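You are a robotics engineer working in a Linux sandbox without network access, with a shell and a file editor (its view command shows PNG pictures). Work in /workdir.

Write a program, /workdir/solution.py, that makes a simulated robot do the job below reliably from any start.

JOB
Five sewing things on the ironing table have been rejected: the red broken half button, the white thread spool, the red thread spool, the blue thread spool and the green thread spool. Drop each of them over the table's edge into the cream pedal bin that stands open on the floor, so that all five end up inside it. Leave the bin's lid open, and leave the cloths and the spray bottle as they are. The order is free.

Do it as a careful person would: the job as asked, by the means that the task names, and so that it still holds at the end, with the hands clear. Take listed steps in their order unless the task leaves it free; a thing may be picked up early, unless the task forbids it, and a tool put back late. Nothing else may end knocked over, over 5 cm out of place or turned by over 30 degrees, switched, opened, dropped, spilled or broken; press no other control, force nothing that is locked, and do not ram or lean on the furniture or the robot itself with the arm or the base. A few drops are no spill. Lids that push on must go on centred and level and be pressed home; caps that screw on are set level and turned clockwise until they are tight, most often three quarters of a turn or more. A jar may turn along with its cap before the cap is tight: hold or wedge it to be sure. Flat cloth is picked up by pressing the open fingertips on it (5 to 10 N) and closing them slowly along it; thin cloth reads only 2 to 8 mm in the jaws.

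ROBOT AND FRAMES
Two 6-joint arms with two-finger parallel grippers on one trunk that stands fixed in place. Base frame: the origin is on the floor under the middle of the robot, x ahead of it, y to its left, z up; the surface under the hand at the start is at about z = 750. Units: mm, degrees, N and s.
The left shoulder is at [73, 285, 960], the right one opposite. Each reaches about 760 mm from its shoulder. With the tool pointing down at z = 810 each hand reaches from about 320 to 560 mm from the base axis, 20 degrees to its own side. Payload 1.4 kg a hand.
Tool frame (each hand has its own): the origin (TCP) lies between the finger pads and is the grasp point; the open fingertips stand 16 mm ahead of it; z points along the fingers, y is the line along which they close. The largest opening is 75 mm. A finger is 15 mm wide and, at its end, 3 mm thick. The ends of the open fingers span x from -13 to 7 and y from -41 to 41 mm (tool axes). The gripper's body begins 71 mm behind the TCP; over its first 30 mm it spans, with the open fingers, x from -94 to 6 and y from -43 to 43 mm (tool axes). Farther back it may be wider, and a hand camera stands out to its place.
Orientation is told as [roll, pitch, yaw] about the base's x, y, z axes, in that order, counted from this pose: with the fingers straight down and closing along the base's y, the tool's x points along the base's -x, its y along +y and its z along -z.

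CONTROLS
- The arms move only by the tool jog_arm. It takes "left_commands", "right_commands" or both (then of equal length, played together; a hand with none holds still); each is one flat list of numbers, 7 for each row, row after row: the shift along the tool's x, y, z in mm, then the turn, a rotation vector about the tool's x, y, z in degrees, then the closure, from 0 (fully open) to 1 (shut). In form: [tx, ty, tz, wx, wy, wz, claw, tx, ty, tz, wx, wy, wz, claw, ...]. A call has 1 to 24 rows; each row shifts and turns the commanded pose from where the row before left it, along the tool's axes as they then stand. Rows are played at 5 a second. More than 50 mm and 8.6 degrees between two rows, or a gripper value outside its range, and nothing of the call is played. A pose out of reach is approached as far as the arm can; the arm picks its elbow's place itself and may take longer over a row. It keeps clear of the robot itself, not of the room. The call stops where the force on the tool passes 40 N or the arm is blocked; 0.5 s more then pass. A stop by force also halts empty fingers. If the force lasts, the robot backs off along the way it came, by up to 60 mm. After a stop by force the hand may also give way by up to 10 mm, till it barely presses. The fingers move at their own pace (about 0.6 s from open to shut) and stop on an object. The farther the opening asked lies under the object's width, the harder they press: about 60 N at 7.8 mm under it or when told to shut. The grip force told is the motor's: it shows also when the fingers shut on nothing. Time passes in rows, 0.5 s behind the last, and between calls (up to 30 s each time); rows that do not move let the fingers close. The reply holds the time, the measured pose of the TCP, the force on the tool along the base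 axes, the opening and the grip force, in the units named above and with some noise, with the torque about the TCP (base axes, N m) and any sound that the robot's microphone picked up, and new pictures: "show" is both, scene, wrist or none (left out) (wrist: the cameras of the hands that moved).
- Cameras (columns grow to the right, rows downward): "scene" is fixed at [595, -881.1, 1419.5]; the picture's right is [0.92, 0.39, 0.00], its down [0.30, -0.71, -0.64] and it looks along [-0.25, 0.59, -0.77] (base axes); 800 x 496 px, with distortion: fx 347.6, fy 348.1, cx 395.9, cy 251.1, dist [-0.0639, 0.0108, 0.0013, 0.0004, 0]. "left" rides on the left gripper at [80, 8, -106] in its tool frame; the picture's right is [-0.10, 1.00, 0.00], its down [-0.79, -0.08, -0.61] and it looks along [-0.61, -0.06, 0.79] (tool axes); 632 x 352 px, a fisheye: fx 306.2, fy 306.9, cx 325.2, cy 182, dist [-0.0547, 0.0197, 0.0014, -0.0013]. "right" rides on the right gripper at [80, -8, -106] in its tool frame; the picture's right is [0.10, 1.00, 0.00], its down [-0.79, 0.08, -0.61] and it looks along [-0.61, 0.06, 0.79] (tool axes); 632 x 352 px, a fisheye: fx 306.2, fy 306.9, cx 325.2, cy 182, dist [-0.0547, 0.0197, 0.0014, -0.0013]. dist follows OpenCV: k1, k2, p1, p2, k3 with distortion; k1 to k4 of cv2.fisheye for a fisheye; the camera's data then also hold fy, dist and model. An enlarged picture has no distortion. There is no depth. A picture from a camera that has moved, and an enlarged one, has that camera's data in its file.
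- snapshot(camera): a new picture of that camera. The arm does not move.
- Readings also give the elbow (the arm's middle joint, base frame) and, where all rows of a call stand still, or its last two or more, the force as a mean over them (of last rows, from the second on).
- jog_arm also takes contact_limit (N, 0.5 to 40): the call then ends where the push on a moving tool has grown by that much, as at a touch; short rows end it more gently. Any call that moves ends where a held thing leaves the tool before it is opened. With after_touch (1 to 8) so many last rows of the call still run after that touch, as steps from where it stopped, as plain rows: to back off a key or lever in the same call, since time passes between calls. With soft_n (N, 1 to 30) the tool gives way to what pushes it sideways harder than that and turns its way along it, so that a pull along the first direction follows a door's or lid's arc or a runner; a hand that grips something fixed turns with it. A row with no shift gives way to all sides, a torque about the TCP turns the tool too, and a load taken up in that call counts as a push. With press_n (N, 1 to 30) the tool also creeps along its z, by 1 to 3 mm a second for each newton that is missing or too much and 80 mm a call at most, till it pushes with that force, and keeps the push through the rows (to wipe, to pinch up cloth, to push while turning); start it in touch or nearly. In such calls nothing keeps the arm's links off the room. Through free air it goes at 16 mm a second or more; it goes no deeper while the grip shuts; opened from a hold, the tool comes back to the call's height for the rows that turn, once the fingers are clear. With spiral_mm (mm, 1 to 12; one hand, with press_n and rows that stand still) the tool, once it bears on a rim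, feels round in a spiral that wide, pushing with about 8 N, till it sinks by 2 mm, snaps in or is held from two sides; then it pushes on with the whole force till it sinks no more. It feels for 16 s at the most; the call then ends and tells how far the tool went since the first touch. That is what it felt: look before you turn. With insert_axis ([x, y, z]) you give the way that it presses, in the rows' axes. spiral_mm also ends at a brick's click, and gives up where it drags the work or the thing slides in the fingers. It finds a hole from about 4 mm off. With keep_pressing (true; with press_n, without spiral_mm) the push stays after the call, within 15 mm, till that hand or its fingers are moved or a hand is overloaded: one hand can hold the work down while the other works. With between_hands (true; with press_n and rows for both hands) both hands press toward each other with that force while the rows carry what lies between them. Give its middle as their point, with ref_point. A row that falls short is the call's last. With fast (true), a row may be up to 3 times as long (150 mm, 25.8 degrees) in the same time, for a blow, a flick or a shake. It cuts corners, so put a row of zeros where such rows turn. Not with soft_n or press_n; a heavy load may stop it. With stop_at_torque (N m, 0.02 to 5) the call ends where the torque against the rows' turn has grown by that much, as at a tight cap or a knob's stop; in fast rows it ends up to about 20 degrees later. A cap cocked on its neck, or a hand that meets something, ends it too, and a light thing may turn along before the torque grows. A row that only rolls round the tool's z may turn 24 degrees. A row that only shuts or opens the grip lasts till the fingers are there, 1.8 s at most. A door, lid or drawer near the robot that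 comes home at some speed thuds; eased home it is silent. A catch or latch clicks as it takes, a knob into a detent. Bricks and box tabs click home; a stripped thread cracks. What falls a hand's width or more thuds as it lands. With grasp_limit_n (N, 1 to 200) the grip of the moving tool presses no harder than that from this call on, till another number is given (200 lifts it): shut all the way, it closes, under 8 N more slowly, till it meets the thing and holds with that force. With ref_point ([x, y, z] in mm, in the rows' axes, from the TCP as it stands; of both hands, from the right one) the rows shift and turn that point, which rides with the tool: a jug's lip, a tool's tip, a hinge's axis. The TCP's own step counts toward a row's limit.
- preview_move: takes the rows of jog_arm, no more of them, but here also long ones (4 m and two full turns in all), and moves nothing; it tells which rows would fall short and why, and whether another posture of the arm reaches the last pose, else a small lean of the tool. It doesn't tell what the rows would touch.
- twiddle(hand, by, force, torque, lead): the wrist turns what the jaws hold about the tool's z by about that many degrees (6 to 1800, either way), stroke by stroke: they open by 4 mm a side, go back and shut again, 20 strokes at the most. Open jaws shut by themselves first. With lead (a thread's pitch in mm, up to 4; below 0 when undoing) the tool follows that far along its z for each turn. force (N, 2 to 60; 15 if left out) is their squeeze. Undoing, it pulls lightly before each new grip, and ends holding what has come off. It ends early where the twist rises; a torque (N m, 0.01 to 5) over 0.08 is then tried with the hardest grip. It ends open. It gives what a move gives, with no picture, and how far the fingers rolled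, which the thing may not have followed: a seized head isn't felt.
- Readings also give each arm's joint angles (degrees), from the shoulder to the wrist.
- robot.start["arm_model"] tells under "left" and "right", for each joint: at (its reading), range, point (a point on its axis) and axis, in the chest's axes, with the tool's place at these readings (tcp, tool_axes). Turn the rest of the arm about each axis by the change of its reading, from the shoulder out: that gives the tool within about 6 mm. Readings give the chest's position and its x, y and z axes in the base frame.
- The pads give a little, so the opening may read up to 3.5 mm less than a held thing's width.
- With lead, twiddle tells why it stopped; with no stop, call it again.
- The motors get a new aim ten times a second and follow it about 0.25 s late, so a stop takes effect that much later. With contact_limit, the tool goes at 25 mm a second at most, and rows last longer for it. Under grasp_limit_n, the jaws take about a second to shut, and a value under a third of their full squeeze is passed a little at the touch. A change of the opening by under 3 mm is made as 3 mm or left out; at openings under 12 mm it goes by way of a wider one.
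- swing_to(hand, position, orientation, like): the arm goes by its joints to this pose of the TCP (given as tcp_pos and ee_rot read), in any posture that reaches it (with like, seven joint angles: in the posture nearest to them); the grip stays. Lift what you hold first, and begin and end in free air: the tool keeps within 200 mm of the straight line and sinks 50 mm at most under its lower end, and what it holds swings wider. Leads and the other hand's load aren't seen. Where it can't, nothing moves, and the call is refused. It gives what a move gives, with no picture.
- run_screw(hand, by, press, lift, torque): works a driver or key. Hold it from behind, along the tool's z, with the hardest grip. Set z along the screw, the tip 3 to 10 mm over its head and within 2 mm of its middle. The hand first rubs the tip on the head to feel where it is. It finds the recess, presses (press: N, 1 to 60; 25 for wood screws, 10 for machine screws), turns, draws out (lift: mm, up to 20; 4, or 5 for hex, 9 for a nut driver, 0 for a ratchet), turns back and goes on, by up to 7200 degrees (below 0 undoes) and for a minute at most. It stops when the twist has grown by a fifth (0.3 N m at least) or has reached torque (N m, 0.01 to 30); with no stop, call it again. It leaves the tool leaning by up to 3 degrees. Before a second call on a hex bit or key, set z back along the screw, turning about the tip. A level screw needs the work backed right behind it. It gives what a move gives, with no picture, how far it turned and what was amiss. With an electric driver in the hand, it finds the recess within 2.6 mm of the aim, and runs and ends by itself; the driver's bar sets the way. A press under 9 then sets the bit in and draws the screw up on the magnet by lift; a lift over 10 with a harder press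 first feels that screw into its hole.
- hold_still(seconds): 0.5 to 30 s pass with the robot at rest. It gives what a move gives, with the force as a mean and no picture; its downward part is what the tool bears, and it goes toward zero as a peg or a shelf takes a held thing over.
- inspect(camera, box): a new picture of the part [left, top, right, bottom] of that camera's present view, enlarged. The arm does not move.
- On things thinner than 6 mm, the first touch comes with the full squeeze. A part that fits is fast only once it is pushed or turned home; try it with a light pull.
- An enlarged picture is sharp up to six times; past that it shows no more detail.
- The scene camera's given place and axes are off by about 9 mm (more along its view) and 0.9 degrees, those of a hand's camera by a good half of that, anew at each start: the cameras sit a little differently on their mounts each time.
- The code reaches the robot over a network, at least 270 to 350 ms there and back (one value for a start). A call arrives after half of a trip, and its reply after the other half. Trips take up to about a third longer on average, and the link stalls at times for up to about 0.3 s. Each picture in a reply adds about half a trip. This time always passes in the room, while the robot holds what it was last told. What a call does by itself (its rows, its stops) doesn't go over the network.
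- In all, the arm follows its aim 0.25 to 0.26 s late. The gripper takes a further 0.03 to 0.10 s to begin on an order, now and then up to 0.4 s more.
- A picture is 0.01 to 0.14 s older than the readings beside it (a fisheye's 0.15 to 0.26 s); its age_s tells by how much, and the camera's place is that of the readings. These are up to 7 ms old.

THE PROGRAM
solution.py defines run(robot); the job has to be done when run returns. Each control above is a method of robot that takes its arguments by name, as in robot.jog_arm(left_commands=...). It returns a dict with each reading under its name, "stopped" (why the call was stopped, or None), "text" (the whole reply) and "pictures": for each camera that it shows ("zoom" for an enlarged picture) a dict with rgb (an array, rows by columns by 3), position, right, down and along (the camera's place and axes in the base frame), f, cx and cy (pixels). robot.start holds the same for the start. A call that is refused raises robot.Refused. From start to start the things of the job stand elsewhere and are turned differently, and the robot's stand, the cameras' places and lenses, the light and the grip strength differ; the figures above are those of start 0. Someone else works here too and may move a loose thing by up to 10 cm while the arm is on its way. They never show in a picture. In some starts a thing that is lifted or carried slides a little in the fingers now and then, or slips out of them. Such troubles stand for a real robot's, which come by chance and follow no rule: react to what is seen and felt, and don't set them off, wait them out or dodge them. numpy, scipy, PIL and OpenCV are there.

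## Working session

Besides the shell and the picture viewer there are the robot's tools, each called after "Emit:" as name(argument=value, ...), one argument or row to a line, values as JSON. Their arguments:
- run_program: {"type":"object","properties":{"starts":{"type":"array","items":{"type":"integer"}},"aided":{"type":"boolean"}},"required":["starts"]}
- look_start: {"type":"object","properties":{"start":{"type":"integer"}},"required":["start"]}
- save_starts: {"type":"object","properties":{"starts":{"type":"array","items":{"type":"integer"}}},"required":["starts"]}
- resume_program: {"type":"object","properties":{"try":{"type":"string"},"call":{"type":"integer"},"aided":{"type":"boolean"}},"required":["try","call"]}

Start 0 reads:
time: 0.0
left_tcp_pos: [273.3, 16.4, 950.5]
left_ee_rot: [-0.1, -0.5, -0.2]
left_force: [-0.1, -0.4, -0.1]
left_ft_torque: [0.0, 0.0, 0.03]
left_grip_width: 74.9
left_grip_force: 0.1
left_joint angles: [47.9, 24.5, 0.0, 81.4, 73.8, 90.3, 47.8]
left_elbow: [146.9, 204.0, 1200.0]
right_tcp_pos: [302.4, -326.5, 980.3]
right_ee_rot: [0.3, -0.2, 0.6]
right_force: [-0.2, -0.2, -0.2]
right_ft_torque: [0.0, 0.03, 0.04]
right_grip_width: 74.9
right_grip_force: 0.0
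right_joint angles: [-5.4, 3.2, 0.0, 101.3, 75.4, 89.7, -6.0]
right_elbow: [94.0, -302.8, 1224.0]
chest position: [0.2, -0.0, 960.0]
chest axes: [[1.0, 0.0, 0.0], [0.0, 1.0, 0.0], [0.0, 0.0, 1.0]]
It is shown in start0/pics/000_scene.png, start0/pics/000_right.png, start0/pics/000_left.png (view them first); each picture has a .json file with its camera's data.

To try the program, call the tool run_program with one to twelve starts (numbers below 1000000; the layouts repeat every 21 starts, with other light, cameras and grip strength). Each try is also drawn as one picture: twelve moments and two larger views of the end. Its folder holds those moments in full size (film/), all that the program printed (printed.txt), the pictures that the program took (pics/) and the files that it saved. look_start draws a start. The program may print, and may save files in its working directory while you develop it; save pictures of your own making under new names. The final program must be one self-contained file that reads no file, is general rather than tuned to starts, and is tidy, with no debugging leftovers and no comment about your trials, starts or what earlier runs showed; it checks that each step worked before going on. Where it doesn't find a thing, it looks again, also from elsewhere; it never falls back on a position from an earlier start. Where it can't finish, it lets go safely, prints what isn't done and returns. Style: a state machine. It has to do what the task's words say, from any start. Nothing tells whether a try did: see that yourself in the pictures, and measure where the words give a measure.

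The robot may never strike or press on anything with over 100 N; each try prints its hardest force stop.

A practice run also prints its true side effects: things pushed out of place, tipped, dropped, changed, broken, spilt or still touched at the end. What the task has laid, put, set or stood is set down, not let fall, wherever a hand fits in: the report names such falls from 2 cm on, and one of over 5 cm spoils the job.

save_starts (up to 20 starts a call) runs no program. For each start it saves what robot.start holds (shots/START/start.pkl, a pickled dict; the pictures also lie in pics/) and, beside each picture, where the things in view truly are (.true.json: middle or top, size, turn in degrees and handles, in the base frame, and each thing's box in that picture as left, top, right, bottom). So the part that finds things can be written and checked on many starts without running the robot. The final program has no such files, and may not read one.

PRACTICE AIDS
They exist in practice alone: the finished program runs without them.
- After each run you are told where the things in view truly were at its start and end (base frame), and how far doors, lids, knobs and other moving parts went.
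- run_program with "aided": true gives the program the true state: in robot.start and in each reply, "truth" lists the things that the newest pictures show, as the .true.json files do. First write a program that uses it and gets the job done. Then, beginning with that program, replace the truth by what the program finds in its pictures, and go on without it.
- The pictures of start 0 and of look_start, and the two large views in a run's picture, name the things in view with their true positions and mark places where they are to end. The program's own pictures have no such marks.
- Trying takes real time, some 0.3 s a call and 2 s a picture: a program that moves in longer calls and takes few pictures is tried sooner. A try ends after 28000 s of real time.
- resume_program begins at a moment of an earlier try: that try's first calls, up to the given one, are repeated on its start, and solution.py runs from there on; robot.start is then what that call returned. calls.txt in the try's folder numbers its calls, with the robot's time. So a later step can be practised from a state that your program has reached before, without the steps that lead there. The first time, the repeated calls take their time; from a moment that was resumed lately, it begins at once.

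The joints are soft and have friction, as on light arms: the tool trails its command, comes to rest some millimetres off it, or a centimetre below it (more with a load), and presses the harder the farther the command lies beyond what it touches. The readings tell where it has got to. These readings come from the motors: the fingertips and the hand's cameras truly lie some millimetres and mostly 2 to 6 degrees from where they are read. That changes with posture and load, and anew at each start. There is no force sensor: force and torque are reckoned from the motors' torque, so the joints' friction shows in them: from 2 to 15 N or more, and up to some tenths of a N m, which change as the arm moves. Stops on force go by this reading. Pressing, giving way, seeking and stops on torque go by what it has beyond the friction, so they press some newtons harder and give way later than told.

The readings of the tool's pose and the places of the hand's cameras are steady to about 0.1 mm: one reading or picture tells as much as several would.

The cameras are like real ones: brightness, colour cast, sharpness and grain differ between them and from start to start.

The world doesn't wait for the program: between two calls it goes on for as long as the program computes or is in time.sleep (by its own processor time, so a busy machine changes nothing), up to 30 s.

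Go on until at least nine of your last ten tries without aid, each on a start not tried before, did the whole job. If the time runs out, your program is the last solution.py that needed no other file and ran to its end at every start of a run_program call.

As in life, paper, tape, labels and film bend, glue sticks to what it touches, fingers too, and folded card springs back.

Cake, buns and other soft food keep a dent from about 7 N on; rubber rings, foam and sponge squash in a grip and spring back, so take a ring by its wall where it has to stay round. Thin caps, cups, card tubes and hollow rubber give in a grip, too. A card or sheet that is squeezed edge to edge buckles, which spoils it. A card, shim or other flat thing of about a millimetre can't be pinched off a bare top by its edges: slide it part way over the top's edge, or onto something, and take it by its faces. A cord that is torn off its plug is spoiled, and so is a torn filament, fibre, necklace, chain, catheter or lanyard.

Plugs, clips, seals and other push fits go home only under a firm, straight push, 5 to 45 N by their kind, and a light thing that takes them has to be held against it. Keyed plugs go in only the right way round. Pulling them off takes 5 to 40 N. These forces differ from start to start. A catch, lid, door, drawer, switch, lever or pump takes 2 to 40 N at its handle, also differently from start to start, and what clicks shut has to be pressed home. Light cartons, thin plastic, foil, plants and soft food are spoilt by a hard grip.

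```bash
cd /workdir; ls -laR . | head -50; cat start0/pics/*.json; nproc; free -g; python3 -c "import cv2, numpy, scipy; print(cv2.__version__, numpy.__version__, scipy.__version__)"; pip list 2>/dev/null
```

```text
.:
total 16
drwxr-xr-x  4 agent agent 4096 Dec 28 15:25 .
drwxr-xr-x 22 root  root  4096 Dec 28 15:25 ..
drwxr-xr-x  2 agent agent 4096 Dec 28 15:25 pics
drwxr-xr-x  3 agent agent 4096 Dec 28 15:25 start0

./pics:
total 8
drwxr-xr-x 2 agent agent 4096 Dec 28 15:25 .
drwxr-xr-x 4 agent agent 4096 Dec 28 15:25 ..

./start0:
total 12
drwxr-xr-x 3 agent agent 4096 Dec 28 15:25 .
drwxr-xr-x 4 agent agent 4096 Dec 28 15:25 ..
drwxr-xr-x 2 agent agent 4096 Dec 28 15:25 pics

./start0/pics:
total 1216
drwxr-xr-x 2 agent agent   4096 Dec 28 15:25 .
drwxr-xr-x 3 agent agent   4096 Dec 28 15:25 ..
-rw-r--r-- 1 agent agent    273 Jan  1  1970 000_left.json
-rw-r--r-- 1 agent agent 348908 Jan  1  1970 000_left.png
-rw-r--r-- 1 agent agent    274 Jan  1  1970 000_right.json
-rw-r--r-- 1 agent agent 339714 Jan  1  1970 000_right.png
-rw-r--r-- 1 agent agent    272 Jan  1  1970 000_scene.json
-rw-r--r-- 1 agent agent 532360 Jan  1  1970 000_scene.png
{"position": [192.8, 25.3, 1056.8], "right": [0.0988, 0.9951, -0.0016], "down": [0.7824, -0.0767, 0.6181], "along": [0.615, -0.0622, -0.7861], "f": 306.2, "cx": 325.2, "cy": 182.0, "fy": 306.9, "dist": [-0.0547, 0.0197, 0.0014, -0.0013], "model": "fisheye", "age_s": 0.204}{"position": [222.4, -335.9, 1086.7], "right": [-0.1089, 0.9941, 0.0037], "down": [0.7843, 0.0836, 0.6148], "along": [0.6108, 0.0699, -0.7887], "f": 306.2, "cx": 325.2, "cy": 182.0, "fy": 306.9, "dist": [-0.0547, 0.0197, 0.0014, -0.0013], "model": "fisheye", "age_s": 0.224}{"position": [595.0, -881.1, 1419.5], "right": [0.9227, 0.3855, 0.0], "down": [0.2973,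 -0.7115, -0.6368], "along": [-0.2455, 0.5875, -0.7711], "f": 347.6, "cx": 395.9, "cy": 251.1, "fy": 348.1, "dist": [-0.0639, 0.0108, 0.0013, 0.0004, 0], "model": "radial", "age_s": 0.1}2
               total        used        free      shared  buff/cache   available
Mem:               3           0           3           0           0           3
Swap:              0           0           0
4.12.0 2.3.5 1.16.1
```

View /workdir/start0/pics/000_scene.png

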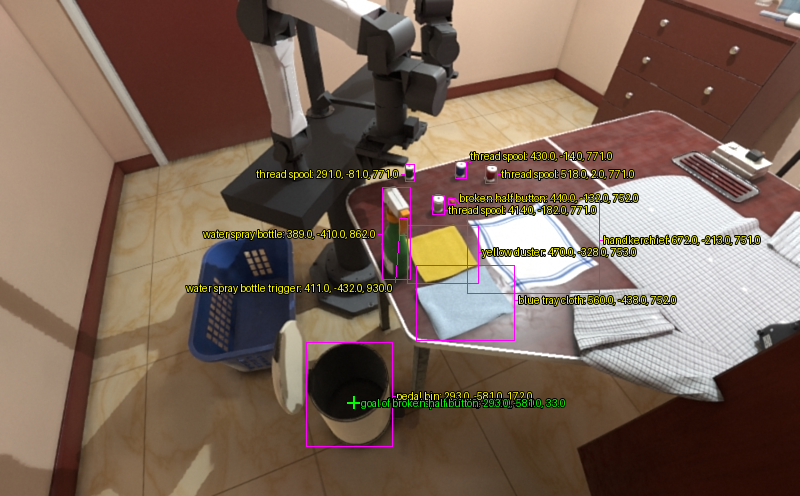

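View /workdir/start0/pics/000_right.png

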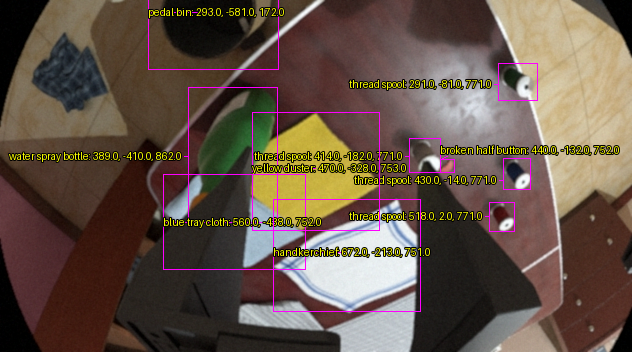

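View /workdir/start0/pics/000_left.png

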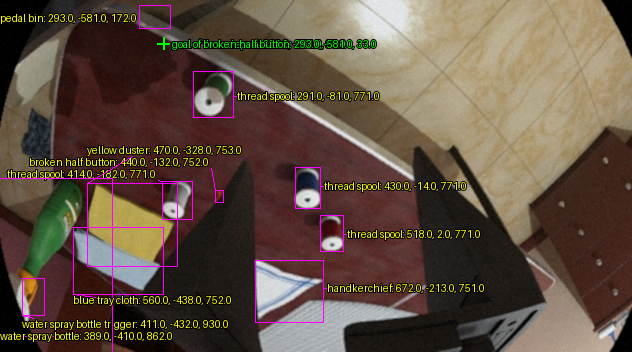

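Emit:
save_starts(
  starts=[0,1,2,3,4,5,6,7,8,9,10,11,12,13,14,15,16,17,18,19],
)

```text
shots/0: start.pkl, pics/000_scene.true.json, pics/000_right.true.json, pics/000_left.true.json
shots/1: start.pkl, pics/000_scene.true.json, pics/000_right.true.json, pics/000_left.true.json
shots/2: start.pkl, pics/000_scene.true.json, pics/000_right.true.json, pics/000_left.true.json
shots/3: start.pkl, pics/000_scene.true.json, pics/000_right.true.json, pics/000_left.true.json
shots/4: start.pkl, pics/000_scene.true.json, pics/000_right.true.json, pics/000_left.true.json
shots/5: start.pkl, pics/000_scene.true.json, pics/000_right.true.json, pics/000_left.true.json
shots/6: start.pkl, pics/000_scene.true.json, pics/000_right.true.json, pics/000_left.true.json
shots/7: start.pkl, pics/000_scene.true.json, pics/000_right.true.json, pics/000_left.true.json
shots/8: start.pkl, pics/000_scene.true.json, pics/000_right.true.json, pics/000_left.true.json
shots/9: start.pkl, pics/000_scene.true.json, pics/000_right.true.json, pics/000_left.true.json
shots/10: start.pkl, pics/000_scene.true.json, pics/000_right.true.json, pics/000_left.true.json
shots/11: start.pkl, pics/000_scene.true.json, pics/000_right.true.json, pics/000_left.true.json
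shots/12: start.pkl, pics/000_scene.true.json, pics/000_right.true.json, pics/000_left.true.json
shots/13: start.pkl, pics/000_scene.true.json, pics/000_right.true.json, pics/000_left.true.json
shots/14: start.pkl, pics/000_scene.true.json, pics/000_right.true.json, pics/000_left.true.json
shots/15: start.pkl, pics/000_scene.true.json, pics/000_right.true.json, pics/000_left.true.json
shots/16: start.pkl, pics/000_scene.true.json, pics/000_right.true.json, pics/000_left.true.json
shots/17: start.pkl, pics/000_scene.true.json, pics/000_right.true.json, pics/000_left.true.json
shots/18: start.pkl, pics/000_scene.true.json, pics/000_right.true.json, pics/000_left.true.json
shots/19: start.pkl, pics/000_scene.true.json, pics/000_right.true.json, pics/000_left.true.json
```

```bash
cd /workdir; ls shots shots/0 shots/0/pics; cat shots/0/pics/000_scene.true.json; python3 -c "
import pickle
s=pickle.load(open('shots/0/start.pkl','rb'))
for k,v in s.items():
    if k=='pictures':
        for c,p in v.items(): print(c,{a:(b if a!='rgb' else b.shape) for a,b in p.items()})
    else: print(k,':',v)
"
```

```text
shots:
0
1
10
11
12
13
14
15
16
17
18
19
2
3
4
5
6
7
8
9

shots/0:
pics
start.pkl

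shots/0/pics:
000_left.json
000_left.png
000_left.true.json
000_right.json
000_right.png
000_right.true.json
000_scene.json
000_scene.png
000_scene.true.json
{"time_s": 0.0, "things": [{"name": "thread spool", "centre": [414.0, -182.0, 771.0], "size": [28.0, 28.0, 43.0], "yaw": 175.0, "tilt": 0, "foot_top_z": [750.0, 793.0], "box": [432, 195, 444, 214]}, {"name": "pedal bin", "centre": [293.0, -581.0, 172.0], "size": [250.0, 250.0, 345.0], "yaw": 116.0, "tilt": 0, "foot_top_z": [0.0, 345.0], "box": [306, 342, 392, 446]}, {"name": "thread spool", "centre": [518.0, 2.0, 771.0], "size": [28.0, 28.0, 43.0], "yaw": -89.0, "tilt": 0, "foot_top_z": [750.0, 793.0], "box": [485, 165, 497, 183]}, {"name": "thread spool", "centre": [430.0, -14.0, 771.0], "size": [28.0, 28.0, 43.0], "yaw": -165.0, "tilt": 0, "foot_top_z": [750.0, 793.0], "box": [455, 161, 466, 178]}, {"name": "thread spool", "centre": [291.0, -81.0, 771.0], "size": [28.0, 28.0, 43.0], "yaw": 99.0, "tilt": 0, "foot_top_z": [750.0, 793.0], "box": [405, 164, 414, 181]}, {"name": "broken half button", "centre": [440.0, -132.0, 752.0], "size": [22.0, 14.0, 3.0], "yaw": -34.0, "tilt": 0, "foot_top_z": [750.0, 753.0], "box": [448, 198, 455, 204]}, {"name": "water spray bottle trigger", "centre": [411.0, -432.0, 930.0], "handles": [[415.0, -437.0, 925.0]], "moves": "turns", "axis": [0.71, 0.71, 0.0], "pivot": [408.0, -429.0, 953.0], "now": -0.0, "shut_open": [0.0, 20.0], "box": [399, 218, 407, 235]}, {"name": "water spray bottle", "centre": [389.0, -410.0, 862.0], "size": [99.0, 52.0, 225.0], "yaw": 135.0, "tilt": 0, "foot_top_z": [750.0, 975.0], "box": [382, 187, 410, 279]}, {"name": "yellow duster", "centre": [470.0, -328.0, 753.0], "corners": [[565.0, -330.0, 755.0], [473.0, -227.0, 753.0], [374.0, -322.0, 754.0], [465.0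, -425.0, 753.0]], "top_z": 755.0, "own_corners": [[473.0, -227.0, 753.0], [374.0, -322.0, 754.0], [465.0, -425.0, 753.0], [565.0, -330.0, 755.0]], "lies_open": 1.0, "box": [407, 225, 478, 283]}, {"name": "blue tray cloth", "centre": [560.0, -438.0, 752.0], "corners": [[543.0, -548.0, 753.0], [669.0, -420.0, 752.0], [579.0, -324.0, 751.0], [453.0, -457.0, 765.0]], "top_z": 765.0, "own_corners": [[579.0, -324.0, 751.0], [571.0, -332.0, 752.0], [578.0, -333.0, 753.0], [583.0, -337.0, 753.0]], "lies_open": 0.26, "box": [416, 265, 514, 340]}, {"name": "handkerchief", "centre": [672.0, -213.0, 751.0], "corners": [[838.0, -214.0, 751.0], [676.0, -33.0, 751.0], [502.0, -194.0, 752.0], [664.0, -375.0, 752.0]], "top_z": 753.0, "own_corners": [[676.0, -33.0, 751.0], [502.0, -194.0, 752.0], [664.0, -375.0, 752.0], [838.0, -214.0, 751.0]], "lies_open": 1.0, "box": [467, 199, 599, 293]}]}stopped : None
text : time: 0.0
left_tcp_pos: [273.3, 16.4, 950.5]
left_ee_rot: [-0.1, -0.5, -0.2]
left_force: [-0.1, -0.4, -0.1]
left_ft_torque: [0.0, 0.0, 0.03]
left_grip_width: 74.9
left_grip_force: 0.1
left_joint angles: [47.9, 24.5, 0.0, 81.4, 73.8, 90.3, 47.8]
left_elbow: [146.9, 204.0, 1200.0]
right_tcp_pos: [302.4, -326.5, 980.3]
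right_ee_rot: [0.3, -0.2, 0.6]
right_force: [-0.2, -0.2, -0.2]
right_ft_torque: [0.0, 0.03, 0.04]
right_grip_width: 74.9
right_grip_force: 0.0
right_joint angles: [-5.4, 3.2, 0.0, 101.3, 75.4, 89.7, -6.0]
right_elbow: [94.0, -302.8, 1224.0]
chest position: [0.2, -0.0, 960.0]
chest axes: [[1.0, 0.0, 0.0], [0.0, 1.0, 0.0], [0.0, 0.0, 1.0]]
time : 0.0
left_tcp_pos : [273.3, 16.4, 950.5]
left_ee_rot : [-0.1, -0.5, -0.2]
left_force : [-0.1, -0.4, -0.1]
left_ft_torque : [0.0, 0.0, 0.03]
left_grip_width : 74.9
left_grip_force : 0.1
left_joint angles : [47.9, 24.5, 0.0, 81.4, 73.8, 90.3, 47.8]
left_elbow : [146.9, 204.0, 1200.0]
right_tcp_pos : [302.4, -326.5, 980.3]
right_ee_rot : [0.3, -0.2, 0.6]
right_force : [-0.2, -0.2, -0.2]
right_ft_torque : [0.0, 0.03, 0.04]
right_grip_width : 74.9
right_grip_force : 0.0
right_joint angles : [-5.4, 3.2, 0.0, 101.3, 75.4, 89.7, -6.0]
right_elbow : [94.0, -302.8, 1224.0]
chest position : [0.2, -0.0, 960.0]
chest axes : [[1.0, 0.0, 0.0], [0.0, 1.0, 0.0], [0.0, 0.0, 1.0]]
scene {'position': array([ 595. , -881.1, 1419.5]), 'right': array([0.9227, 0.3855, 0.    ]), 'down': array([ 0.2973, -0.7115, -0.6368]), 'along': array([-0.2455,  0.5875, -0.7711]), 'f': 347.6, 'cx': 395.9, 'cy': 251.1, 'fy': 348.1, 'dist': array([-0.0639,  0.0108,  0.0013,  0.0004,  0.    ]), 'model': 'radial', 'age_s': 0.1, 'rgb': (496, 800, 3)}
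right {'position': array([ 222.4, -335.9, 1086.7]), 'right': array([-0.1089,  0.9941,  0.0037]), 'down': array([0.7843, 0.0836, 0.6148]), 'along': array([ 0.6108,  0.0699, -0.7887]), 'f': 306.2, 'cx': 325.2, 'cy': 182.0, 'fy': 306.9, 'dist': array([-0.0547,  0.0197,  0.0014, -0.0013]), 'model': 'fisheye', 'age_s': 0.224, 'rgb': (352, 632, 3)}
left {'position': array([ 192.8,   25.3, 1056.8]), 'right': array([ 0.0988,  0.9951, -0.0016]), 'down': array([ 0.7824, -0.0767,  0.6181]), 'along': array([ 0.615 , -0.0622, -0.7861]), 'f': 306.2, 'cx': 325.2, 'cy': 182.0, 'fy': 306.9, 'dist': array([-0.0547,  0.0197,  0.0014, -0.0013]), 'model': 'fisheye', 'age_s': 0.204, 'rgb': (352, 632, 3)}
arm_model : {'left': {'at': [47.92, 24.47, 0.0, 81.37, 73.77, 90.27, 47.77], 'range': [[-148.0, 173.0], [-88.0, 118.0], [0.0, 0.0], [2.0, 175.0], [-88.0, 88.0], [2.0, 178.0], [-118.0, 118.0]], 'point': [[60.0, 300.0, -40.9], [73.4, 285.1, 0.0], [73.4, 285.1, 0.0], [146.7, 204.0, 240.3], [315.6, 16.9, 231.1], [342.4, -12.8, 157.4], [316.2, 16.4, 121.8]], 'axis': [[0.0, 0.0, -1.0], [0.7423, 0.6701, 0.0], [0.0, 0.0, 0.0], [0.7423, 0.6701, 0.0], [0.7423, 0.6701, 0.0], [0.6701, -0.7422, 0.0068], [-0.008, 0.0019, 1.0]], 'slides': [False, False, False, False, False, False, False], 'tcp': [273.3, 16.3, -9.5], 'tool_axes': [[-1.0, 0.0026, -0.008], [0.0026, 1.0, -0.0019], [0.008, -0.0019, -1.0]]}, 'right': {'at': [-5.38, 3.16, 0.0, 101.27, 75.4, 89.71, -5.97], 'range': [[-148.0, 173.0], [-88.0, 118.0], [0.0, 0.0], [2.0, 175.0], [-88.0, 88.0], [2.0, 178.0], [-118.0, 118.0]], 'point': [[60.0, -300.0, -40.9], [79.9, -301.9, 0.0], [79.9, -301.9, 0.0], [94.4, -303.2, 263.6], [345.5, -326.9, 260.6], [385.1, -330.6, 186.8], [345.8, -326.8, 151.3]], 'axis': [[0.0, 0.0, 1.0], [0.0938, 0.9956, 0.0], [0.0, 0.0, 0.0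], [0.0938, 0.9956, 0.0], [0.0938, 0.9956, 0.0], [-0.9956, 0.0938, -0.0029], [0.0034, 0.0047, -1.0]], 'slides': [False, False, False, False, False, False, False], 'tcp': [302.3, -326.6, 20.2], 'tool_axes': [[-0.9999, -0.0103, -0.0035], [-0.0103, 0.9999, 0.0047], [0.0034, 0.0047, -1.0]]}}
```

Emit:
save_starts(
  starts=[20,21,22,23,24,25,26,27,28,29,30,31,32,33,34,35,36,37,38,39],
)

```text
shots/20: start.pkl, pics/000_scene.true.json, pics/000_right.true.json, pics/000_left.true.json
shots/21: start.pkl, pics/000_scene.true.json, pics/000_right.true.json, pics/000_left.true.json
shots/22: start.pkl, pics/000_scene.true.json, pics/000_right.true.json, pics/000_left.true.json
shots/23: start.pkl, pics/000_scene.true.json, pics/000_right.true.json, pics/000_left.true.json
shots/24: start.pkl, pics/000_scene.true.json, pics/000_right.true.json, pics/000_left.true.json
shots/25: start.pkl, pics/000_scene.true.json, pics/000_right.true.json, pics/000_left.true.json
shots/26: start.pkl, pics/000_scene.true.json, pics/000_right.true.json, pics/000_left.true.json
start 27: the simulator could not run this start; take another
shots/28: start.pkl, pics/000_scene.true.json, pics/000_right.true.json, pics/000_left.true.json
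shots/29: start.pkl, pics/000_scene.true.json, pics/000_right.true.json, pics/000_left.true.json
shots/30: start.pkl, pics/000_scene.true.json, pics/000_right.true.json, pics/000_left.true.json
shots/31: start.pkl, pics/000_scene.true.json, pics/000_right.true.json, pics/000_left.true.json
shots/32: start.pkl, pics/000_scene.true.json, pics/000_right.true.json, pics/000_left.true.json
shots/33: start.pkl, pics/000_scene.true.json, pics/000_right.true.json, pics/000_left.true.json
shots/34: start.pkl, pics/000_scene.true.json, pics/000_right.true.json, pics/000_left.true.json
shots/35: start.pkl, pics/000_scene.true.json, pics/000_right.true.json, pics/000_left.true.json
shots/36: start.pkl, pics/000_scene.true.json, pics/000_right.true.json, pics/000_left.true.json
shots/37: start.pkl, pics/000_scene.true.json, pics/000_right.true.json, pics/000_left.true.json
shots/38: start.pkl, pics/000_scene.true.json, pics/000_right.true.json, pics/000_left.true.json
shots/39: start.pkl, pics/000_scene.true.json, pics/000_right.true.json, pics/000_left.true.json
```

```bash
cd /workdir; mkdir -p dev view; cat > dev/summ.py <<'E'
import pickle, json, sys, glob, os
for i in sorted(int(d) for d in os.listdir('shots')):
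    s=pickle.load(open(f'shots/{i}/start.pkl','rb'))
    th={}
    L=[]
    for c in ('scene','left','right'):
        for t in json.load(open(f'shots/{i}/pics/000_{c}.true.json'))['things']:
            k=(t['name'],tuple(t['centre']))
            th.setdefault(k,[t,''])[1]+=c[0]
    print('==',i,'L',s['left_tcp_pos'],'R',s['right_tcp_pos'],'cam',s['pictures']['scene']['position'],s['pictures']['scene']['along'], s['chest position'])
    for k,(t,cs) in sorted(th.items()):
        if 'trigger' in k[0]: continue
        if i>20 and k[0] not in('pedal bin','broken half button'): continue
        print('   ',k[0],t['centre'],t.get('size'),t.get('yaw'),t.get('tilt'),cs)
E
python3 dev/summ.py
```

```text
== 0 L [273.3, 16.4, 950.5] R [302.4, -326.5, 980.3] cam [ 595.  -881.1 1419.5] [-0.2455  0.5875 -0.7711] [0.2, -0.0, 960.0]
    blue tray cloth [560.0, -438.0, 752.0] None None None slr
    broken half button [440.0, -132.0, 752.0] [22.0, 14.0, 3.0] -34.0 0 slr
    handkerchief [672.0, -213.0, 751.0] None None None slr
    pedal bin [293.0, -581.0, 172.0] [250.0, 250.0, 345.0] 116.0 0 slr
    thread spool [291.0, -81.0, 771.0] [28.0, 28.0, 43.0] 99.0 0 slr
    thread spool [414.0, -182.0, 771.0] [28.0, 28.0, 43.0] 175.0 0 slr
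    thread spool [430.0, -14.0, 771.0] [28.0, 28.0, 43.0] -165.0 0 slr
    thread spool [518.0, 2.0, 771.0] [28.0, 28.0, 43.0] -89.0 0 slr
    water spray bottle [389.0, -410.0, 862.0] [99.0, 52.0, 225.0] 135.0 0 slr
    yellow duster [470.0, -328.0, 753.0] None None None slr
== 1 L [274.0, -7.5, 950.7] R [264.8, -291.5, 983.6] cam [1052.9 -773.8 1245.1] [-0.7082  0.4629 -0.5331] [0.0, -0.0, 960.1]
    blue tray cloth [596.0, -474.0, 752.0] None None None slr
    broken half button [436.0, -160.0, 752.0] [22.0, 14.0, 3.0] -48.0 0 slr
    pedal bin [230.0, -646.0, 172.0] [250.0, 250.0, 345.0] -128.0 0 slr
    thread spool [356.0, -96.0, 771.0] [28.0, 28.0, 43.0] 70.0 0 slr
    thread spool [381.0, -296.0, 771.0] [28.0, 28.0, 43.0] 2.0 0 slr
    thread spool [488.0, -113.0, 771.0] [28.0, 28.0, 43.0] 53.0 0 slr
    thread spool [600.0, -47.0, 771.0] [28.0, 28.0, 43.0] -7.0 0 slr
    water spray bottle [424.0, -445.0, 862.0] [99.0, 52.0, 225.0] 135.0 0 slr
    yellow duster [505.0, -363.0, 753.0] None None None slr
== 2 L [273.5, -7.7, 951.0] R [255.2, -394.0, 974.3] cam [ -149.3 -1045.7  1346.8] [ 0.4396  0.6166 -0.6531] [0.0, 0.0, 960.0]
    blue tray cloth [596.0, -474.0, 752.0] None None None slr
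    broken half button [395.0, -165.0, 752.0] [22.0, 14.0, 3.0] -47.0 0 slr
    pedal bin [281.0, -623.0, 172.0] [250.0, 250.0, 345.0] -98.0 0 slr
    thread spool [267.0, -330.0, 771.0] [28.0, 28.0, 43.0] 100.0 0 slr
    thread spool [325.0, -269.0, 771.0] [28.0, 28.0, 43.0] 156.0 0 slr
    thread spool [390.0, -308.0, 771.0] [28.0, 28.0, 43.0] 68.0 0 slr
    thread spool [399.0, -61.0, 771.0] [28.0, 28.0, 43.0] 56.0 0 slr
    water spray bottle [424.0, -445.0, 862.0] [99.0, 52.0, 225.0] 135.0 0 slr
    yellow duster [505.0, -363.0, 753.0] None None None slr
== 3 L [273.0, -16.3, 951.0] R [241.7, -310.3, 972.3] cam [  -25.7 -1060.1  1143.9] [ 0.2365  0.8063 -0.5421] [0.0, 0.1, 960.1]
    blue tray cloth [560.0, -367.0, 752.0] None None None slr
    broken half button [282.0, -16.0, 752.0] [22.0, 14.0, 3.0] -79.0 0 slr
    pedal bin [296.0, -477.0, 172.0] [250.0, 250.0, 345.0] -81.0 0 slr
    thread spool [245.0, -110.0, 771.0] [28.0, 28.0, 43.0] -55.0 0 slr
    thread spool [311.0, -71.0, 771.0] [28.0, 28.0, 43.0] 28.0 0 slr
    thread spool [318.0, -197.0, 771.0] [28.0, 28.0, 43.0] -73.0 0 slr
    thread spool [467.0, -114.0, 771.0] [28.0, 28.0, 43.0] 95.0 0 slr
    water spray bottle [389.0, -339.0, 862.0] [99.0, 52.0, 225.0] 135.0 0 slr
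    yellow duster [470.0, -257.0, 753.0] None None None slr
== 4 L [272.0, -8.7, 951.1] R [317.9, -401.7, 974.5] cam [ 862.9 -529.3 1402.5] [-0.6185  0.2891 -0.7307] [-0.1, 0.1, 960.1]
    blue tray cloth [631.0, -438.0, 752.0] None None None slr
    broken half button [495.0, -109.0, 752.0] [22.0, 14.0, 3.0] -40.0 0 slr
    pedal bin [368.0, -523.0, 172.0] [250.0, 250.0, 345.0] -140.0 0 slr
    thread spool [397.0, -126.0, 771.0] [28.0, 28.0, 43.0] -10.0 0 slr
    thread spool [421.0, -240.0, 771.0] [28.0, 28.0, 43.0] 58.0 0 slr
    thread spool [449.0, -289.0, 771.0] [28.0, 28.0, 43.0] -48.0 0 slr
    thread spool [504.0, -162.0, 771.0] [28.0, 28.0, 43.0] 179.0 0 slr
    water spray bottle [460.0, -410.0, 862.0] [99.0, 52.0, 225.0] 135.0 0 slr
    yellow duster [541.0, -328.0, 753.0] None None None slr
== 5 L [267.7, -46.5, 973.3] R [283.3, -320.6, 1018.9] cam [ 835.8 -520.6 1434.9] [-0.6311  0.273  -0.7261] [-0.1, 0.1, 960.0]
    blue tray cloth [560.0, -438.0, 752.0] None None None slr
    broken half button [410.0, -18.0, 752.0] [22.0, 14.0, 3.0] 112.0 0 slr
    pedal bin [281.0, -614.0, 172.0] [250.0, 250.0, 345.0] 43.0 0 slr
    thread spool [278.0, -148.0, 771.0] [28.0, 28.0, 43.0] -159.0 0 slr
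    thread spool [296.0, -276.0, 771.0] [28.0, 28.0, 43.0] -103.0 0 slr
    thread spool [426.0, -229.0, 771.0] [28.0, 28.0, 43.0] -120.0 0 slr
    thread spool [496.0, -90.0, 771.0] [28.0, 28.0, 43.0] -143.0 0 slr
    water spray bottle [389.0, -410.0, 862.0] [99.0, 52.0, 225.0] 135.0 0 slr
    yellow duster [470.0, -328.0, 753.0] None None None slr
== 6 L [274.0, 1.2, 950.6] R [287.7, -270.6, 1024.0] cam [ 966.1 -639.1 1302.1] [-0.6965  0.3535 -0.6244] [0.0, 0.0, 960.1]
    broken half button [413.0, -40.0, 752.0] [22.0, 14.0, 3.0] -170.0 0 slr
    pedal bin [282.0, -612.0, 172.0] [250.0, 250.0, 345.0] 143.0 0 slr
    thread spool [438.0, -289.0, 771.0] [28.0, 28.0, 43.0] 17.0 0 slr
    thread spool [477.0, -52.0, 771.0] [28.0, 28.0, 43.0] 31.0 0 slr
    thread spool [513.0, -111.0, 771.0] [28.0, 28.0, 43.0] 11.0 0 slr
    thread spool [576.0, -145.0, 771.0] [28.0, 28.0, 43.0] -17.0 0 slr
    water spray bottle [424.0, -445.0, 862.0] [99.0, 52.0, 225.0] 135.0 0 slr
    yellow duster [505.0, -363.0, 753.0] None None None slr
== 7 L [273.3, -13.4, 951.2] R [280.1, -422.8, 948.7] cam [ 965.2 -597.8 1333. ] [-0.7541  0.208  -0.6229] [-0.1, -0.1, 960.1]
    blue tray cloth [560.0, -509.0, 752.0] None None None slr
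    broken half button [329.0, -94.0, 752.0] [22.0, 14.0, 3.0] 45.0 0 slr
    pedal bin [277.0, -669.0, 172.0] [250.0, 250.0, 345.0] 58.0 0 slr
    thread spool [305.0, -156.0, 771.0] [28.0, 28.0, 43.0] -75.0 0 slr
    thread spool [317.0, -337.0, 771.0] [28.0, 28.0, 43.0] 63.0 0 slr
    thread spool [327.0, -391.0, 771.0] [28.0, 28.0, 43.0] -133.0 0 slr
    thread spool [341.0, -262.0, 771.0] [28.0, 28.0, 43.0] 74.0 0 slr
    water spray bottle [389.0, -481.0, 862.0] [99.0, 52.0, 225.0] 135.0 0 slr
    yellow duster [470.0, -399.0, 753.0] None None None slr
== 8 L [273.5, -3.5, 950.8] R [313.5, -331.6, 1017.8] cam [ 898.9 -795.8 1259.9] [-0.6152  0.4964 -0.6125] [0.0, 0.1, 960.0]
    blue tray cloth [560.0, -438.0, 752.0] None None None slr
    broken half button [396.0, -151.0, 752.0] [22.0, 14.0, 3.0] -93.0 0 slr
    pedal bin [296.0, -607.0, 172.0] [250.0, 250.0, 345.0] 35.0 0 slr
    thread spool [228.0, -206.0, 771.0] [28.0, 28.0, 43.0] -41.0 0 slr
    thread spool [293.0, -194.0, 771.0] [28.0, 28.0, 43.0] 137.0 0 slr
    thread spool [346.0, -232.0, 771.0] [28.0, 28.0, 43.0] -24.0 0 slr
    thread spool [514.0, -118.0, 771.0] [28.0, 28.0, 43.0] 90.0 0 slr
    water spray bottle [389.0, -410.0, 862.0] [99.0, 52.0, 225.0] 135.0 0 slr
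    yellow duster [470.0, -328.0, 753.0] None None None slr
== 9 L [271.3, -22.3, 951.4] R [311.3, -361.7, 971.3] cam [ -130.4 -1000.6  1276.9] [ 0.3525  0.6805 -0.6424] [0.1, -0.3, 960.1]
    blue tray cloth [525.0, -474.0, 752.0] None None None slr
    broken half button [265.0, -162.0, 752.0] [22.0, 14.0, 3.0] 49.0 0 slr
    handkerchief [637.0, -248.0, 751.0] None None None slr
    pedal bin [260.0, -590.0, 172.0] [250.0, 250.0, 345.0] 148.0 0 slr
    thread spool [232.0, -136.0, 771.0] [28.0, 28.0, 43.0] 81.0 0 slr
    thread spool [276.0, -393.0, 771.0] [28.0, 28.0, 43.0] 129.0 0 slr
    thread spool [299.0, -192.0, 771.0] [28.0, 28.0, 43.0] 52.0 0 slr
    thread spool [421.0, -203.0, 771.0] [28.0, 28.0, 43.0] -161.0 0 slr
    water spray bottle [354.0, -445.0, 862.0] [99.0, 52.0, 225.0] 135.0 0 slr
    yellow duster [434.0, -363.0, 753.0] None None None slr
== 10 L [272.7, -9.6, 951.3] R [258.2, -344.2, 999.8] cam [  339.1 -1176.7  1112.1] [-0.0712  0.8434 -0.5326] [0.1, 0.0, 959.9]
    blue tray cloth [560.0, -438.0, 752.0] None None None slr
    broken half button [361.0, -57.0, 752.0] [22.0, 14.0, 3.0] 58.0 0 slr
    pedal bin [278.0, -585.0, 172.0] [250.0, 250.0, 345.0] -55.0 0 slr
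    thread spool [263.0, -126.0, 771.0] [28.0, 28.0, 43.0] -101.0 0 slr
    thread spool [283.0, -255.0, 771.0] [28.0, 28.0, 43.0] 115.0 0 slr
    thread spool [292.0, -70.0, 771.0] [28.0, 28.0, 43.0] -66.0 0 slr
    thread spool [479.0, -56.0, 771.0] [28.0, 28.0, 43.0] 7.0 0 slr
    water spray bottle [389.0, -410.0, 862.0] [99.0, 52.0, 225.0] 135.0 0 slr
    yellow duster [470.0, -328.0, 753.0] None None None slr
== 11 L [273.8, -7.1, 950.8] R [260.4, -295.8, 997.6] cam [  -27.6 -1007.3  1276.2] [ 0.2915  0.6858 -0.6668] [-0.2, 0.1, 960.0]
    blue tray cloth [560.0, -438.0, 752.0] None None None slr
    broken half button [248.0, -154.0, 752.0] [22.0, 14.0, 3.0] 27.0 0 slr
    pedal bin [277.0, -539.0, 172.0] [250.0, 250.0, 345.0] 70.0 0 slr
    thread spool [221.0, -230.0, 771.0] [28.0, 28.0, 43.0] -170.0 0 slr
    thread spool [265.0, -293.0, 771.0] [28.0, 28.0, 43.0] -45.0 0 slr
    thread spool [337.0, -282.0, 771.0] [28.0, 28.0, 43.0] 166.0 0 slr
    thread spool [375.0, -189.0, 771.0] [28.0, 28.0, 43.0] -62.0 0 slr
    water spray bottle [389.0, -410.0, 862.0] [99.0, 52.0, 225.0] 135.0 0 slr
    yellow duster [470.0, -328.0, 753.0] None None None slr
== 12 L [271.4, -23.5, 951.7] R [246.9, -379.3, 948.9] cam [ 685.1 -840.9 1411.8] [-0.4298  0.5155 -0.7413] [-0.2, 0.1, 960.1]
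    blue tray cloth [525.0, -474.0, 752.0] None None None slr
    broken half button [350.0, -15.0, 752.0] [22.0, 14.0, 3.0] -52.0 0 slr
    pedal bin [233.0, -643.0, 172.0] [250.0, 250.0, 345.0] -23.0 0 slr
    thread spool [320.0, -58.0, 771.0] [28.0, 28.0, 43.0] -100.0 0 slr
    thread spool [351.0, -295.0, 771.0] [28.0, 28.0, 43.0] -30.0 0 slr
    thread spool [374.0, -139.0, 771.0] [28.0, 28.0, 43.0] 126.0 0 slr
    thread spool [401.0, -46.0, 771.0] [28.0, 28.0, 43.0] -143.0 0 slr
    water spray bottle [354.0, -445.0, 862.0] [99.0, 52.0, 225.0] 135.0 0 slr
    yellow duster [434.0, -363.0, 753.0] None None None slr
== 13 L [270.7, -19.2, 951.6] R [296.5, -383.5, 1003.2] cam [1061.3 -718.3 1134.1] [-0.7737  0.4445 -0.4515] [0.1, 0.0, 960.0]
    blue tray cloth [596.0, -403.0, 752.0] None None None slr
    broken half button [421.0, -82.0, 752.0] [22.0, 14.0, 3.0] 1.0 0 slr
    pedal bin [310.0, -554.0, 172.0] [250.0, 250.0, 345.0] 134.0 0 slr
    thread spool [351.0, -181.0, 771.0] [28.0, 28.0, 43.0] 159.0 0 slr
    thread spool [429.0, -147.0, 771.0] [28.0, 28.0, 43.0] 58.0 0 slr
    thread spool [430.0, -218.0, 771.0] [28.0, 28.0, 43.0] 153.0 0 slr
    thread spool [469.0, 6.0, 771.0] [28.0, 28.0, 43.0] 176.0 0 slr
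    water spray bottle [424.0, -375.0, 862.0] [99.0, 52.0, 225.0] 135.0 0 slr
    yellow duster [505.0, -293.0, 753.0] None None None slr
== 14 L [268.7, -43.1, 952.0] R [266.6, -400.2, 1004.4] cam [ 944.6 -733.2 1316. ] [-0.6779  0.3879 -0.6245] [0.0, -0.1, 960.0]
    blue tray cloth [560.0, -509.0, 752.0] None None None slr
    broken half button [361.0, -224.0, 752.0] [22.0, 14.0, 3.0] -68.0 0 slr
    pedal bin [312.0, -588.0, 172.0] [250.0, 250.0, 345.0] 31.0 0 slr
    thread spool [241.0, -274.0, 771.0] [28.0, 28.0, 43.0] 168.0 0 slr
    thread spool [331.0, -274.0, 771.0] [28.0, 28.0, 43.0] -142.0 0 slr
    thread spool [339.0, -389.0, 771.0] [28.0, 28.0, 43.0] 145.0 0 slr
    thread spool [448.0, -149.0, 771.0] [28.0, 28.0, 43.0] -128.0 0 slr
    water spray bottle [389.0, -481.0, 862.0] [99.0, 52.0, 225.0] 135.0 0 slr
    yellow duster [470.0, -399.0, 753.0] None None None slr
== 15 L [274.0, -1.1, 971.2] R [246.1, -369.7, 997.1] cam [-330.4 -790.1 1362.1] [ 0.5826  0.4655 -0.6662] [0.1, -0.1, 959.9]
    blue tray cloth [596.0, -473.0, 752.0] None None None slr
    broken half button [282.0, -284.0, 752.0] [22.0, 14.0, 3.0] -176.0 0 slr
    pedal bin [283.0, -642.0, 172.0] [250.0, 250.0, 345.0] -31.0 0 slr
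    thread spool [286.0, -155.0, 771.0] [28.0, 28.0, 43.0] -114.0 0 slr
    thread spool [316.0, -210.0, 771.0] [28.0, 28.0, 43.0] 42.0 0 slr
    thread spool [388.0, -322.0, 771.0] [28.0, 28.0, 43.0] -171.0 0 slr
    thread spool [444.0, -168.0, 771.0] [28.0, 28.0, 43.0] 21.0 0 slr
    water spray bottle [424.0, -445.0, 862.0] [99.0, 52.0, 225.0] 135.0 0 slr
    yellow duster [505.0, -363.0, 753.0] None None None slr
== 16 L [316.6, 347.8, 948.7] R [278.7, -329.0, 1026.5] cam [ 791.8 -658.9 1518.3] [-0.459   0.4005 -0.793 ] [-0.0, 0.1, 960.0]
    blue tray cloth [596.0, -403.0, 752.0] None None None slr
    broken half button [314.0, -144.0, 752.0] [22.0, 14.0, 3.0] 18.0 0 slr
    pedal bin [270.0, -569.0, 172.0] [250.0, 250.0, 345.0] -90.0 0 slr
    thread spool [366.0, -219.0, 771.0] [28.0, 28.0, 43.0] -48.0 0 slr
    thread spool [409.0, -155.0, 771.0] [28.0, 28.0, 43.0] 77.0 0 slr
    thread spool [485.0, -172.0, 771.0] [28.0, 28.0, 43.0] 127.0 0 slr
    thread spool [531.0, -35.0, 771.0] [28.0, 28.0, 43.0] -165.0 0 slr
    water spray bottle [424.0, -375.0, 862.0] [99.0, 52.0, 225.0] 135.0 0 slr
    yellow duster [505.0, -293.0, 753.0] None None None slr
== 17 L [272.9, 23.1, 950.5] R [296.9, -320.7, 993.2] cam [ 769.6 -867.2 1378. ] [-0.3855  0.5815 -0.7164] [0.0, 0.0, 960.0]
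    blue tray cloth [560.0, -438.0, 752.0] None None None slr
    broken half button [417.0, 35.0, 752.0] [22.0, 14.0, 3.0] -142.0 0 slr
    pedal bin [300.0, -585.0, 172.0] [250.0, 250.0, 345.0] -96.0 0 slr
    thread spool [315.0, -126.0, 771.0] [28.0, 28.0, 43.0] -14.0 0 slr
    thread spool [402.0, -244.0, 771.0] [28.0, 28.0, 43.0] 157.0 0 slr
    thread spool [455.0, -27.0, 771.0] [28.0, 28.0, 43.0] 48.0 0 slr
    thread spool [579.0, -36.0, 771.0] [28.0, 28.0, 43.0] -59.0 0 slr
    water spray bottle [389.0, -410.0, 862.0] [99.0, 52.0, 225.0] 135.0 0 slr
    yellow duster [470.0, -328.0, 753.0] None None None slr
== 18 L [270.0, -32.6, 951.6] R [241.5, -311.3, 948.2] cam [ 536.2  535.1 1155.3] [-0.3263 -0.8497 -0.4142] [0.1, 0.1, 960.1]
    blue tray cloth [560.0, -438.0, 752.0] None None None slr
    broken half button [324.0, -101.0, 752.0] [22.0, 14.0, 3.0] 32.0 0 slr
    pedal bin [285.0, -561.0, 172.0] [250.0, 250.0, 345.0] 105.0 0 slr
    thread spool [310.0, -206.0, 771.0] [28.0, 28.0, 43.0] -131.0 0 slr
    thread spool [327.0, -143.0, 771.0] [28.0, 28.0, 43.0] -168.0 0 slr
    thread spool [414.0, -53.0, 771.0] [28.0, 28.0, 43.0] -97.0 0 slr
    thread spool [506.0, -37.0, 771.0] [28.0, 28.0, 43.0] -177.0 0 slr
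    water spray bottle [389.0, -410.0, 862.0] [99.0, 52.0, 225.0] 135.0 0 slr
    yellow duster [470.0, -328.0, 753.0] None None None slr
== 19 L [358.8, 162.6, 950.0] R [316.1, -97.5, 949.6] cam [1145.2   48.4 1292. ] [-0.7721 -0.1737 -0.6112] [0.1, -0.1, 960.0]
    blue tray cloth [706.0, -14.0, 752.0] None None None slr
    broken half button [378.0, 190.0, 752.0] [22.0, 14.0, 3.0] 168.0 0 slr
    handkerchief [626.0, 224.0, 751.0] None None None slr
    pedal bin [583.0, -255.0, 172.0] [250.0, 250.0, 345.0] -103.0 0 slr
    thread spool [285.0, 150.0, 771.0] [28.0, 28.0, 43.0] 115.0 0 slr
    thread spool [383.0, 6.0, 771.0] [28.0, 28.0, 43.0] -130.0 0 slr
    thread spool [386.0, 163.0, 771.0] [28.0, 28.0, 43.0] 162.0 0 slr
    thread spool [465.0, 18.0, 771.0] [28.0, 28.0, 43.0] -124.0 0 slr
    water spray bottle [565.0, -115.0, 862.0] [99.0, 52.0, 225.0] 180.0 0 slr
    yellow duster [564.0, 0.0, 753.0] None None None slr
== 20 L [269.5, -36.5, 952.0] R [297.6, -353.2, 974.5] cam [ 299.3  501.6 1204.3] [-0.0064 -0.8801 -0.4747] [-0.0, -0.0, 959.9]
    blue tray cloth [560.0, -438.0, 752.0] None None None slr
    broken half button [414.0, -181.0, 752.0] [22.0, 14.0, 3.0] -156.0 0 slr
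    pedal bin [281.0, -619.0, 172.0] [250.0, 250.0, 345.0] 139.0 0 slr
    thread spool [269.0, -141.0, 771.0] [28.0, 28.0, 43.0] -75.0 0 slr
    thread spool [328.0, -226.0, 771.0] [28.0, 28.0, 43.0] 87.0 0 slr
    thread spool [346.0, -132.0, 771.0] [28.0, 28.0, 43.0] -41.0 0 slr
    thread spool [465.0, -64.0, 771.0] [28.0, 28.0, 43.0] -52.0 0 slr
    water spray bottle [389.0, -410.0, 862.0] [99.0, 52.0, 225.0] 135.0 0 slr
    yellow duster [470.0, -328.0, 753.0] None None None slr
== 21 L [273.5, -8.7, 951.1] R [287.0, -270.4, 1021.3] cam [ 942.9 -826.8 1235.4] [-0.6223  0.5379 -0.5686] [-0.0, 0.1, 960.0]
    broken half button [440.0, -132.0, 752.0] [22.0, 14.0, 3.0] -34.0 0 slr
    pedal bin [293.0, -581.0, 172.0] [250.0, 250.0, 345.0] 116.0 0 slr
== 22 L [268.6, -42.3, 951.8] R [292.4, -445.3, 1004.6] cam [ 914.  -626.1 1447.4] [-0.5889  0.3735 -0.7167] [-0.0, 0.2, 960.0]
    broken half button [436.0, -160.0, 752.0] [22.0, 14.0, 3.0] -48.0 0 slr
    pedal bin [230.0, -646.0, 172.0] [250.0, 250.0, 345.0] -128.0 0 slr
== 23 L [270.0, -34.2, 952.0] R [216.5, -328.2, 1016.8] cam [ 901.  -474.3 1472.2] [-0.6688  0.1651 -0.7249] [-0.2, 0.0, 960.0]
    broken half button [395.0, -165.0, 752.0] [22.0, 14.0, 3.0] -47.0 0 slr
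    pedal bin [281.0, -623.0, 172.0] [250.0, 250.0, 345.0] -98.0 0 slr
== 24 L [268.4, -44.6, 952.1] R [315.0, -385.4, 949.4] cam [ 470.1  575.2 1108.6] [-0.3156 -0.8694 -0.3803] [-0.2, 0.1, 960.0]
    broken half button [282.0, -16.0, 752.0] [22.0, 14.0, 3.0] -79.0 0 slr
    pedal bin [296.0, -477.0, 172.0] [250.0, 250.0, 345.0] -81.0 0 slr
== 25 L [273.8, -2.9, 951.0] R [304.2, -352.2, 949.4] cam [-321.3 -683.7 1234.2] [ 0.6906  0.4383 -0.5753] [-0.0, 0.1, 959.9]
    broken half button [495.0, -109.0, 752.0] [22.0, 14.0, 3.0] -40.0 0 slr
    pedal bin [368.0, -523.0, 172.0] [250.0, 250.0, 345.0] -140.0 0 slr
== 26 L [271.1, -23.5, 951.4] R [267.3, -322.0, 1010.3] cam [ 950.9 -791.7 1699.9] [-0.5262  0.3931 -0.7541] [-0.1, 0.0, 959.8]
    broken half button [410.0, -18.0, 752.0] [22.0, 14.0, 3.0] 112.0 0 slr
    pedal bin [281.0, -614.0, 172.0] [250.0, 250.0, 345.0] 43.0 0 slr
== 28 L [273.5, -9.1, 950.7] R [266.0, -289.9, 985.9] cam [  107.1 -1258.   1205. ] [ 0.113   0.799  -0.5906] [-0.0, 0.0, 960.2]
    broken half button [329.0, -94.0, 752.0] [22.0, 14.0, 3.0] 45.0 0 slr
    pedal bin [277.0, -669.0, 172.0] [250.0, 250.0, 345.0] 58.0 0 slr
== 29 L [268.1, -42.2, 972.7] R [269.4, -386.2, 949.1] cam [ 959.7 -654.  1287.3] [-0.7172  0.359  -0.5973] [0.1, 0.1, 959.9]
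    broken half button [396.0, -151.0, 752.0] [22.0, 14.0, 3.0] -93.0 0 slr
    pedal bin [296.0, -607.0, 172.0] [250.0, 250.0, 345.0] 35.0 0 slr
== 30 L [273.4, -11.3, 974.3] R [259.6, -297.3, 949.3] cam [ -226.4 -1184.4  1560.9] [ 0.3253  0.6416 -0.6946] [-0.1, -0.2, 960.0]
    broken half button [265.0, -162.0, 752.0] [22.0, 14.0, 3.0] 49.0 0 slr
    pedal bin [260.0, -590.0, 172.0] [250.0, 250.0, 345.0] 148.0 0 slr
== 31 L [271.1, -25.5, 951.1] R [307.9, -455.7, 949.4] cam [ 861.7 -500.8 1417.4] [-0.6596  0.262  -0.7045] [0.1, 0.1, 960.1]
    broken half button [361.0, -57.0, 752.0] [22.0, 14.0, 3.0] 58.0 0 slr
    pedal bin [278.0, -585.0, 172.0] [250.0, 250.0, 345.0] -55.0 0 slr
== 32 L [269.4, -35.2, 952.3] R [304.7, -350.1, 949.1] cam [  -19.9 -1050.4  1244.6] [ 0.2302  0.7423 -0.6293] [-0.0, 0.1, 960.0]
    broken half button [248.0, -154.0, 752.0] [22.0, 14.0, 3.0] 27.0 0 slr
    pedal bin [276.0, -540.0, 172.0] [250.0, 250.0, 345.0] 70.0 0 slr
== 33 L [314.9, 346.9, 946.5] R [287.9, -368.5, 949.3] cam [  813.6 -1823.6  1520.5] [-0.3161  0.8043 -0.5032] [-0.1, 0.1, 960.1]
    broken half button [350.0, -15.0, 752.0] [22.0, 14.0, 3.0] -52.0 0 slr
    pedal bin [233.0, -643.0, 172.0] [250.0, 250.0, 345.0] -23.0 0 slr
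== 34 L [273.4, -0.9, 951.0] R [257.6, -296.7, 981.0] cam [ 916.  -625.7 1354.3] [-0.6229  0.3991 -0.6728] [0.0, -0.0, 960.1]
    broken half button [421.0, -82.0, 752.0] [22.0, 14.0, 3.0] 1.0 0 slr
    pedal bin [310.0, -554.0, 172.0] [250.0, 250.0, 345.0] 134.0 0 slr
== 35 L [273.6, -10.1, 971.5] R [327.8, -348.0, 949.6] cam [-342.2 -841.  1739.5] [ 0.4857  0.3824 -0.7861] [0.1, 0.1, 960.1]
    broken half button [361.0, -224.0, 752.0] [22.0, 14.0, 3.0] -68.0 0 slr
    pedal bin [312.0, -588.0, 172.0] [250.0, 250.0, 345.0] 31.0 0 slr
== 36 L [274.1, 0.1, 951.0] R [276.9, -347.3, 949.0] cam [ 933.8 -687.3 1302.5] [-0.7281  0.3144 -0.6091] [0.3, 0.1, 960.0]
    broken half button [282.0, -284.0, 752.0] [22.0, 14.0, 3.0] -176.0 0 slr
    pedal bin [283.0, -642.0, 172.0] [250.0, 250.0, 345.0] -31.0 0 slr
== 37 L [268.7, -24.9, 949.3] R [264.1, -292.0, 948.4] cam [ 945.5 -625.2 1354.3] [-0.6613  0.3665 -0.6545] [-0.0, 0.1, 960.0]
    broken half button [314.0, -144.0, 752.0] [22.0, 14.0, 3.0] 18.0 0 slr
    pedal bin [269.0, -569.0, 172.0] [250.0, 250.0, 345.0] -90.0 0 slr
== 38 L [272.3, 30.2, 950.5] R [332.2, -306.9, 949.4] cam [ 887.  -518.7 1477.6] [-0.5901  0.2875 -0.7544] [-0.0, 0.1, 959.9]
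    broken half button [417.0, 35.0, 752.0] [22.0, 14.0, 3.0] -142.0 0 slr
    pedal bin [300.0, -585.0, 172.0] [250.0, 250.0, 345.0] -96.0 0 slr
== 39 L [271.3, -35.9, 951.6] R [272.1, -285.6, 1020.8] cam [    6.1 -1118.7  1160.6] [ 0.2729  0.7827 -0.5594] [0.2, 0.0, 960.0]
    broken half button [324.0, -101.0, 752.0] [22.0, 14.0, 3.0] 32.0 0 slr
    pedal bin [285.0, -561.0, 172.0] [250.0, 250.0, 345.0] 105.0 0 slr
```

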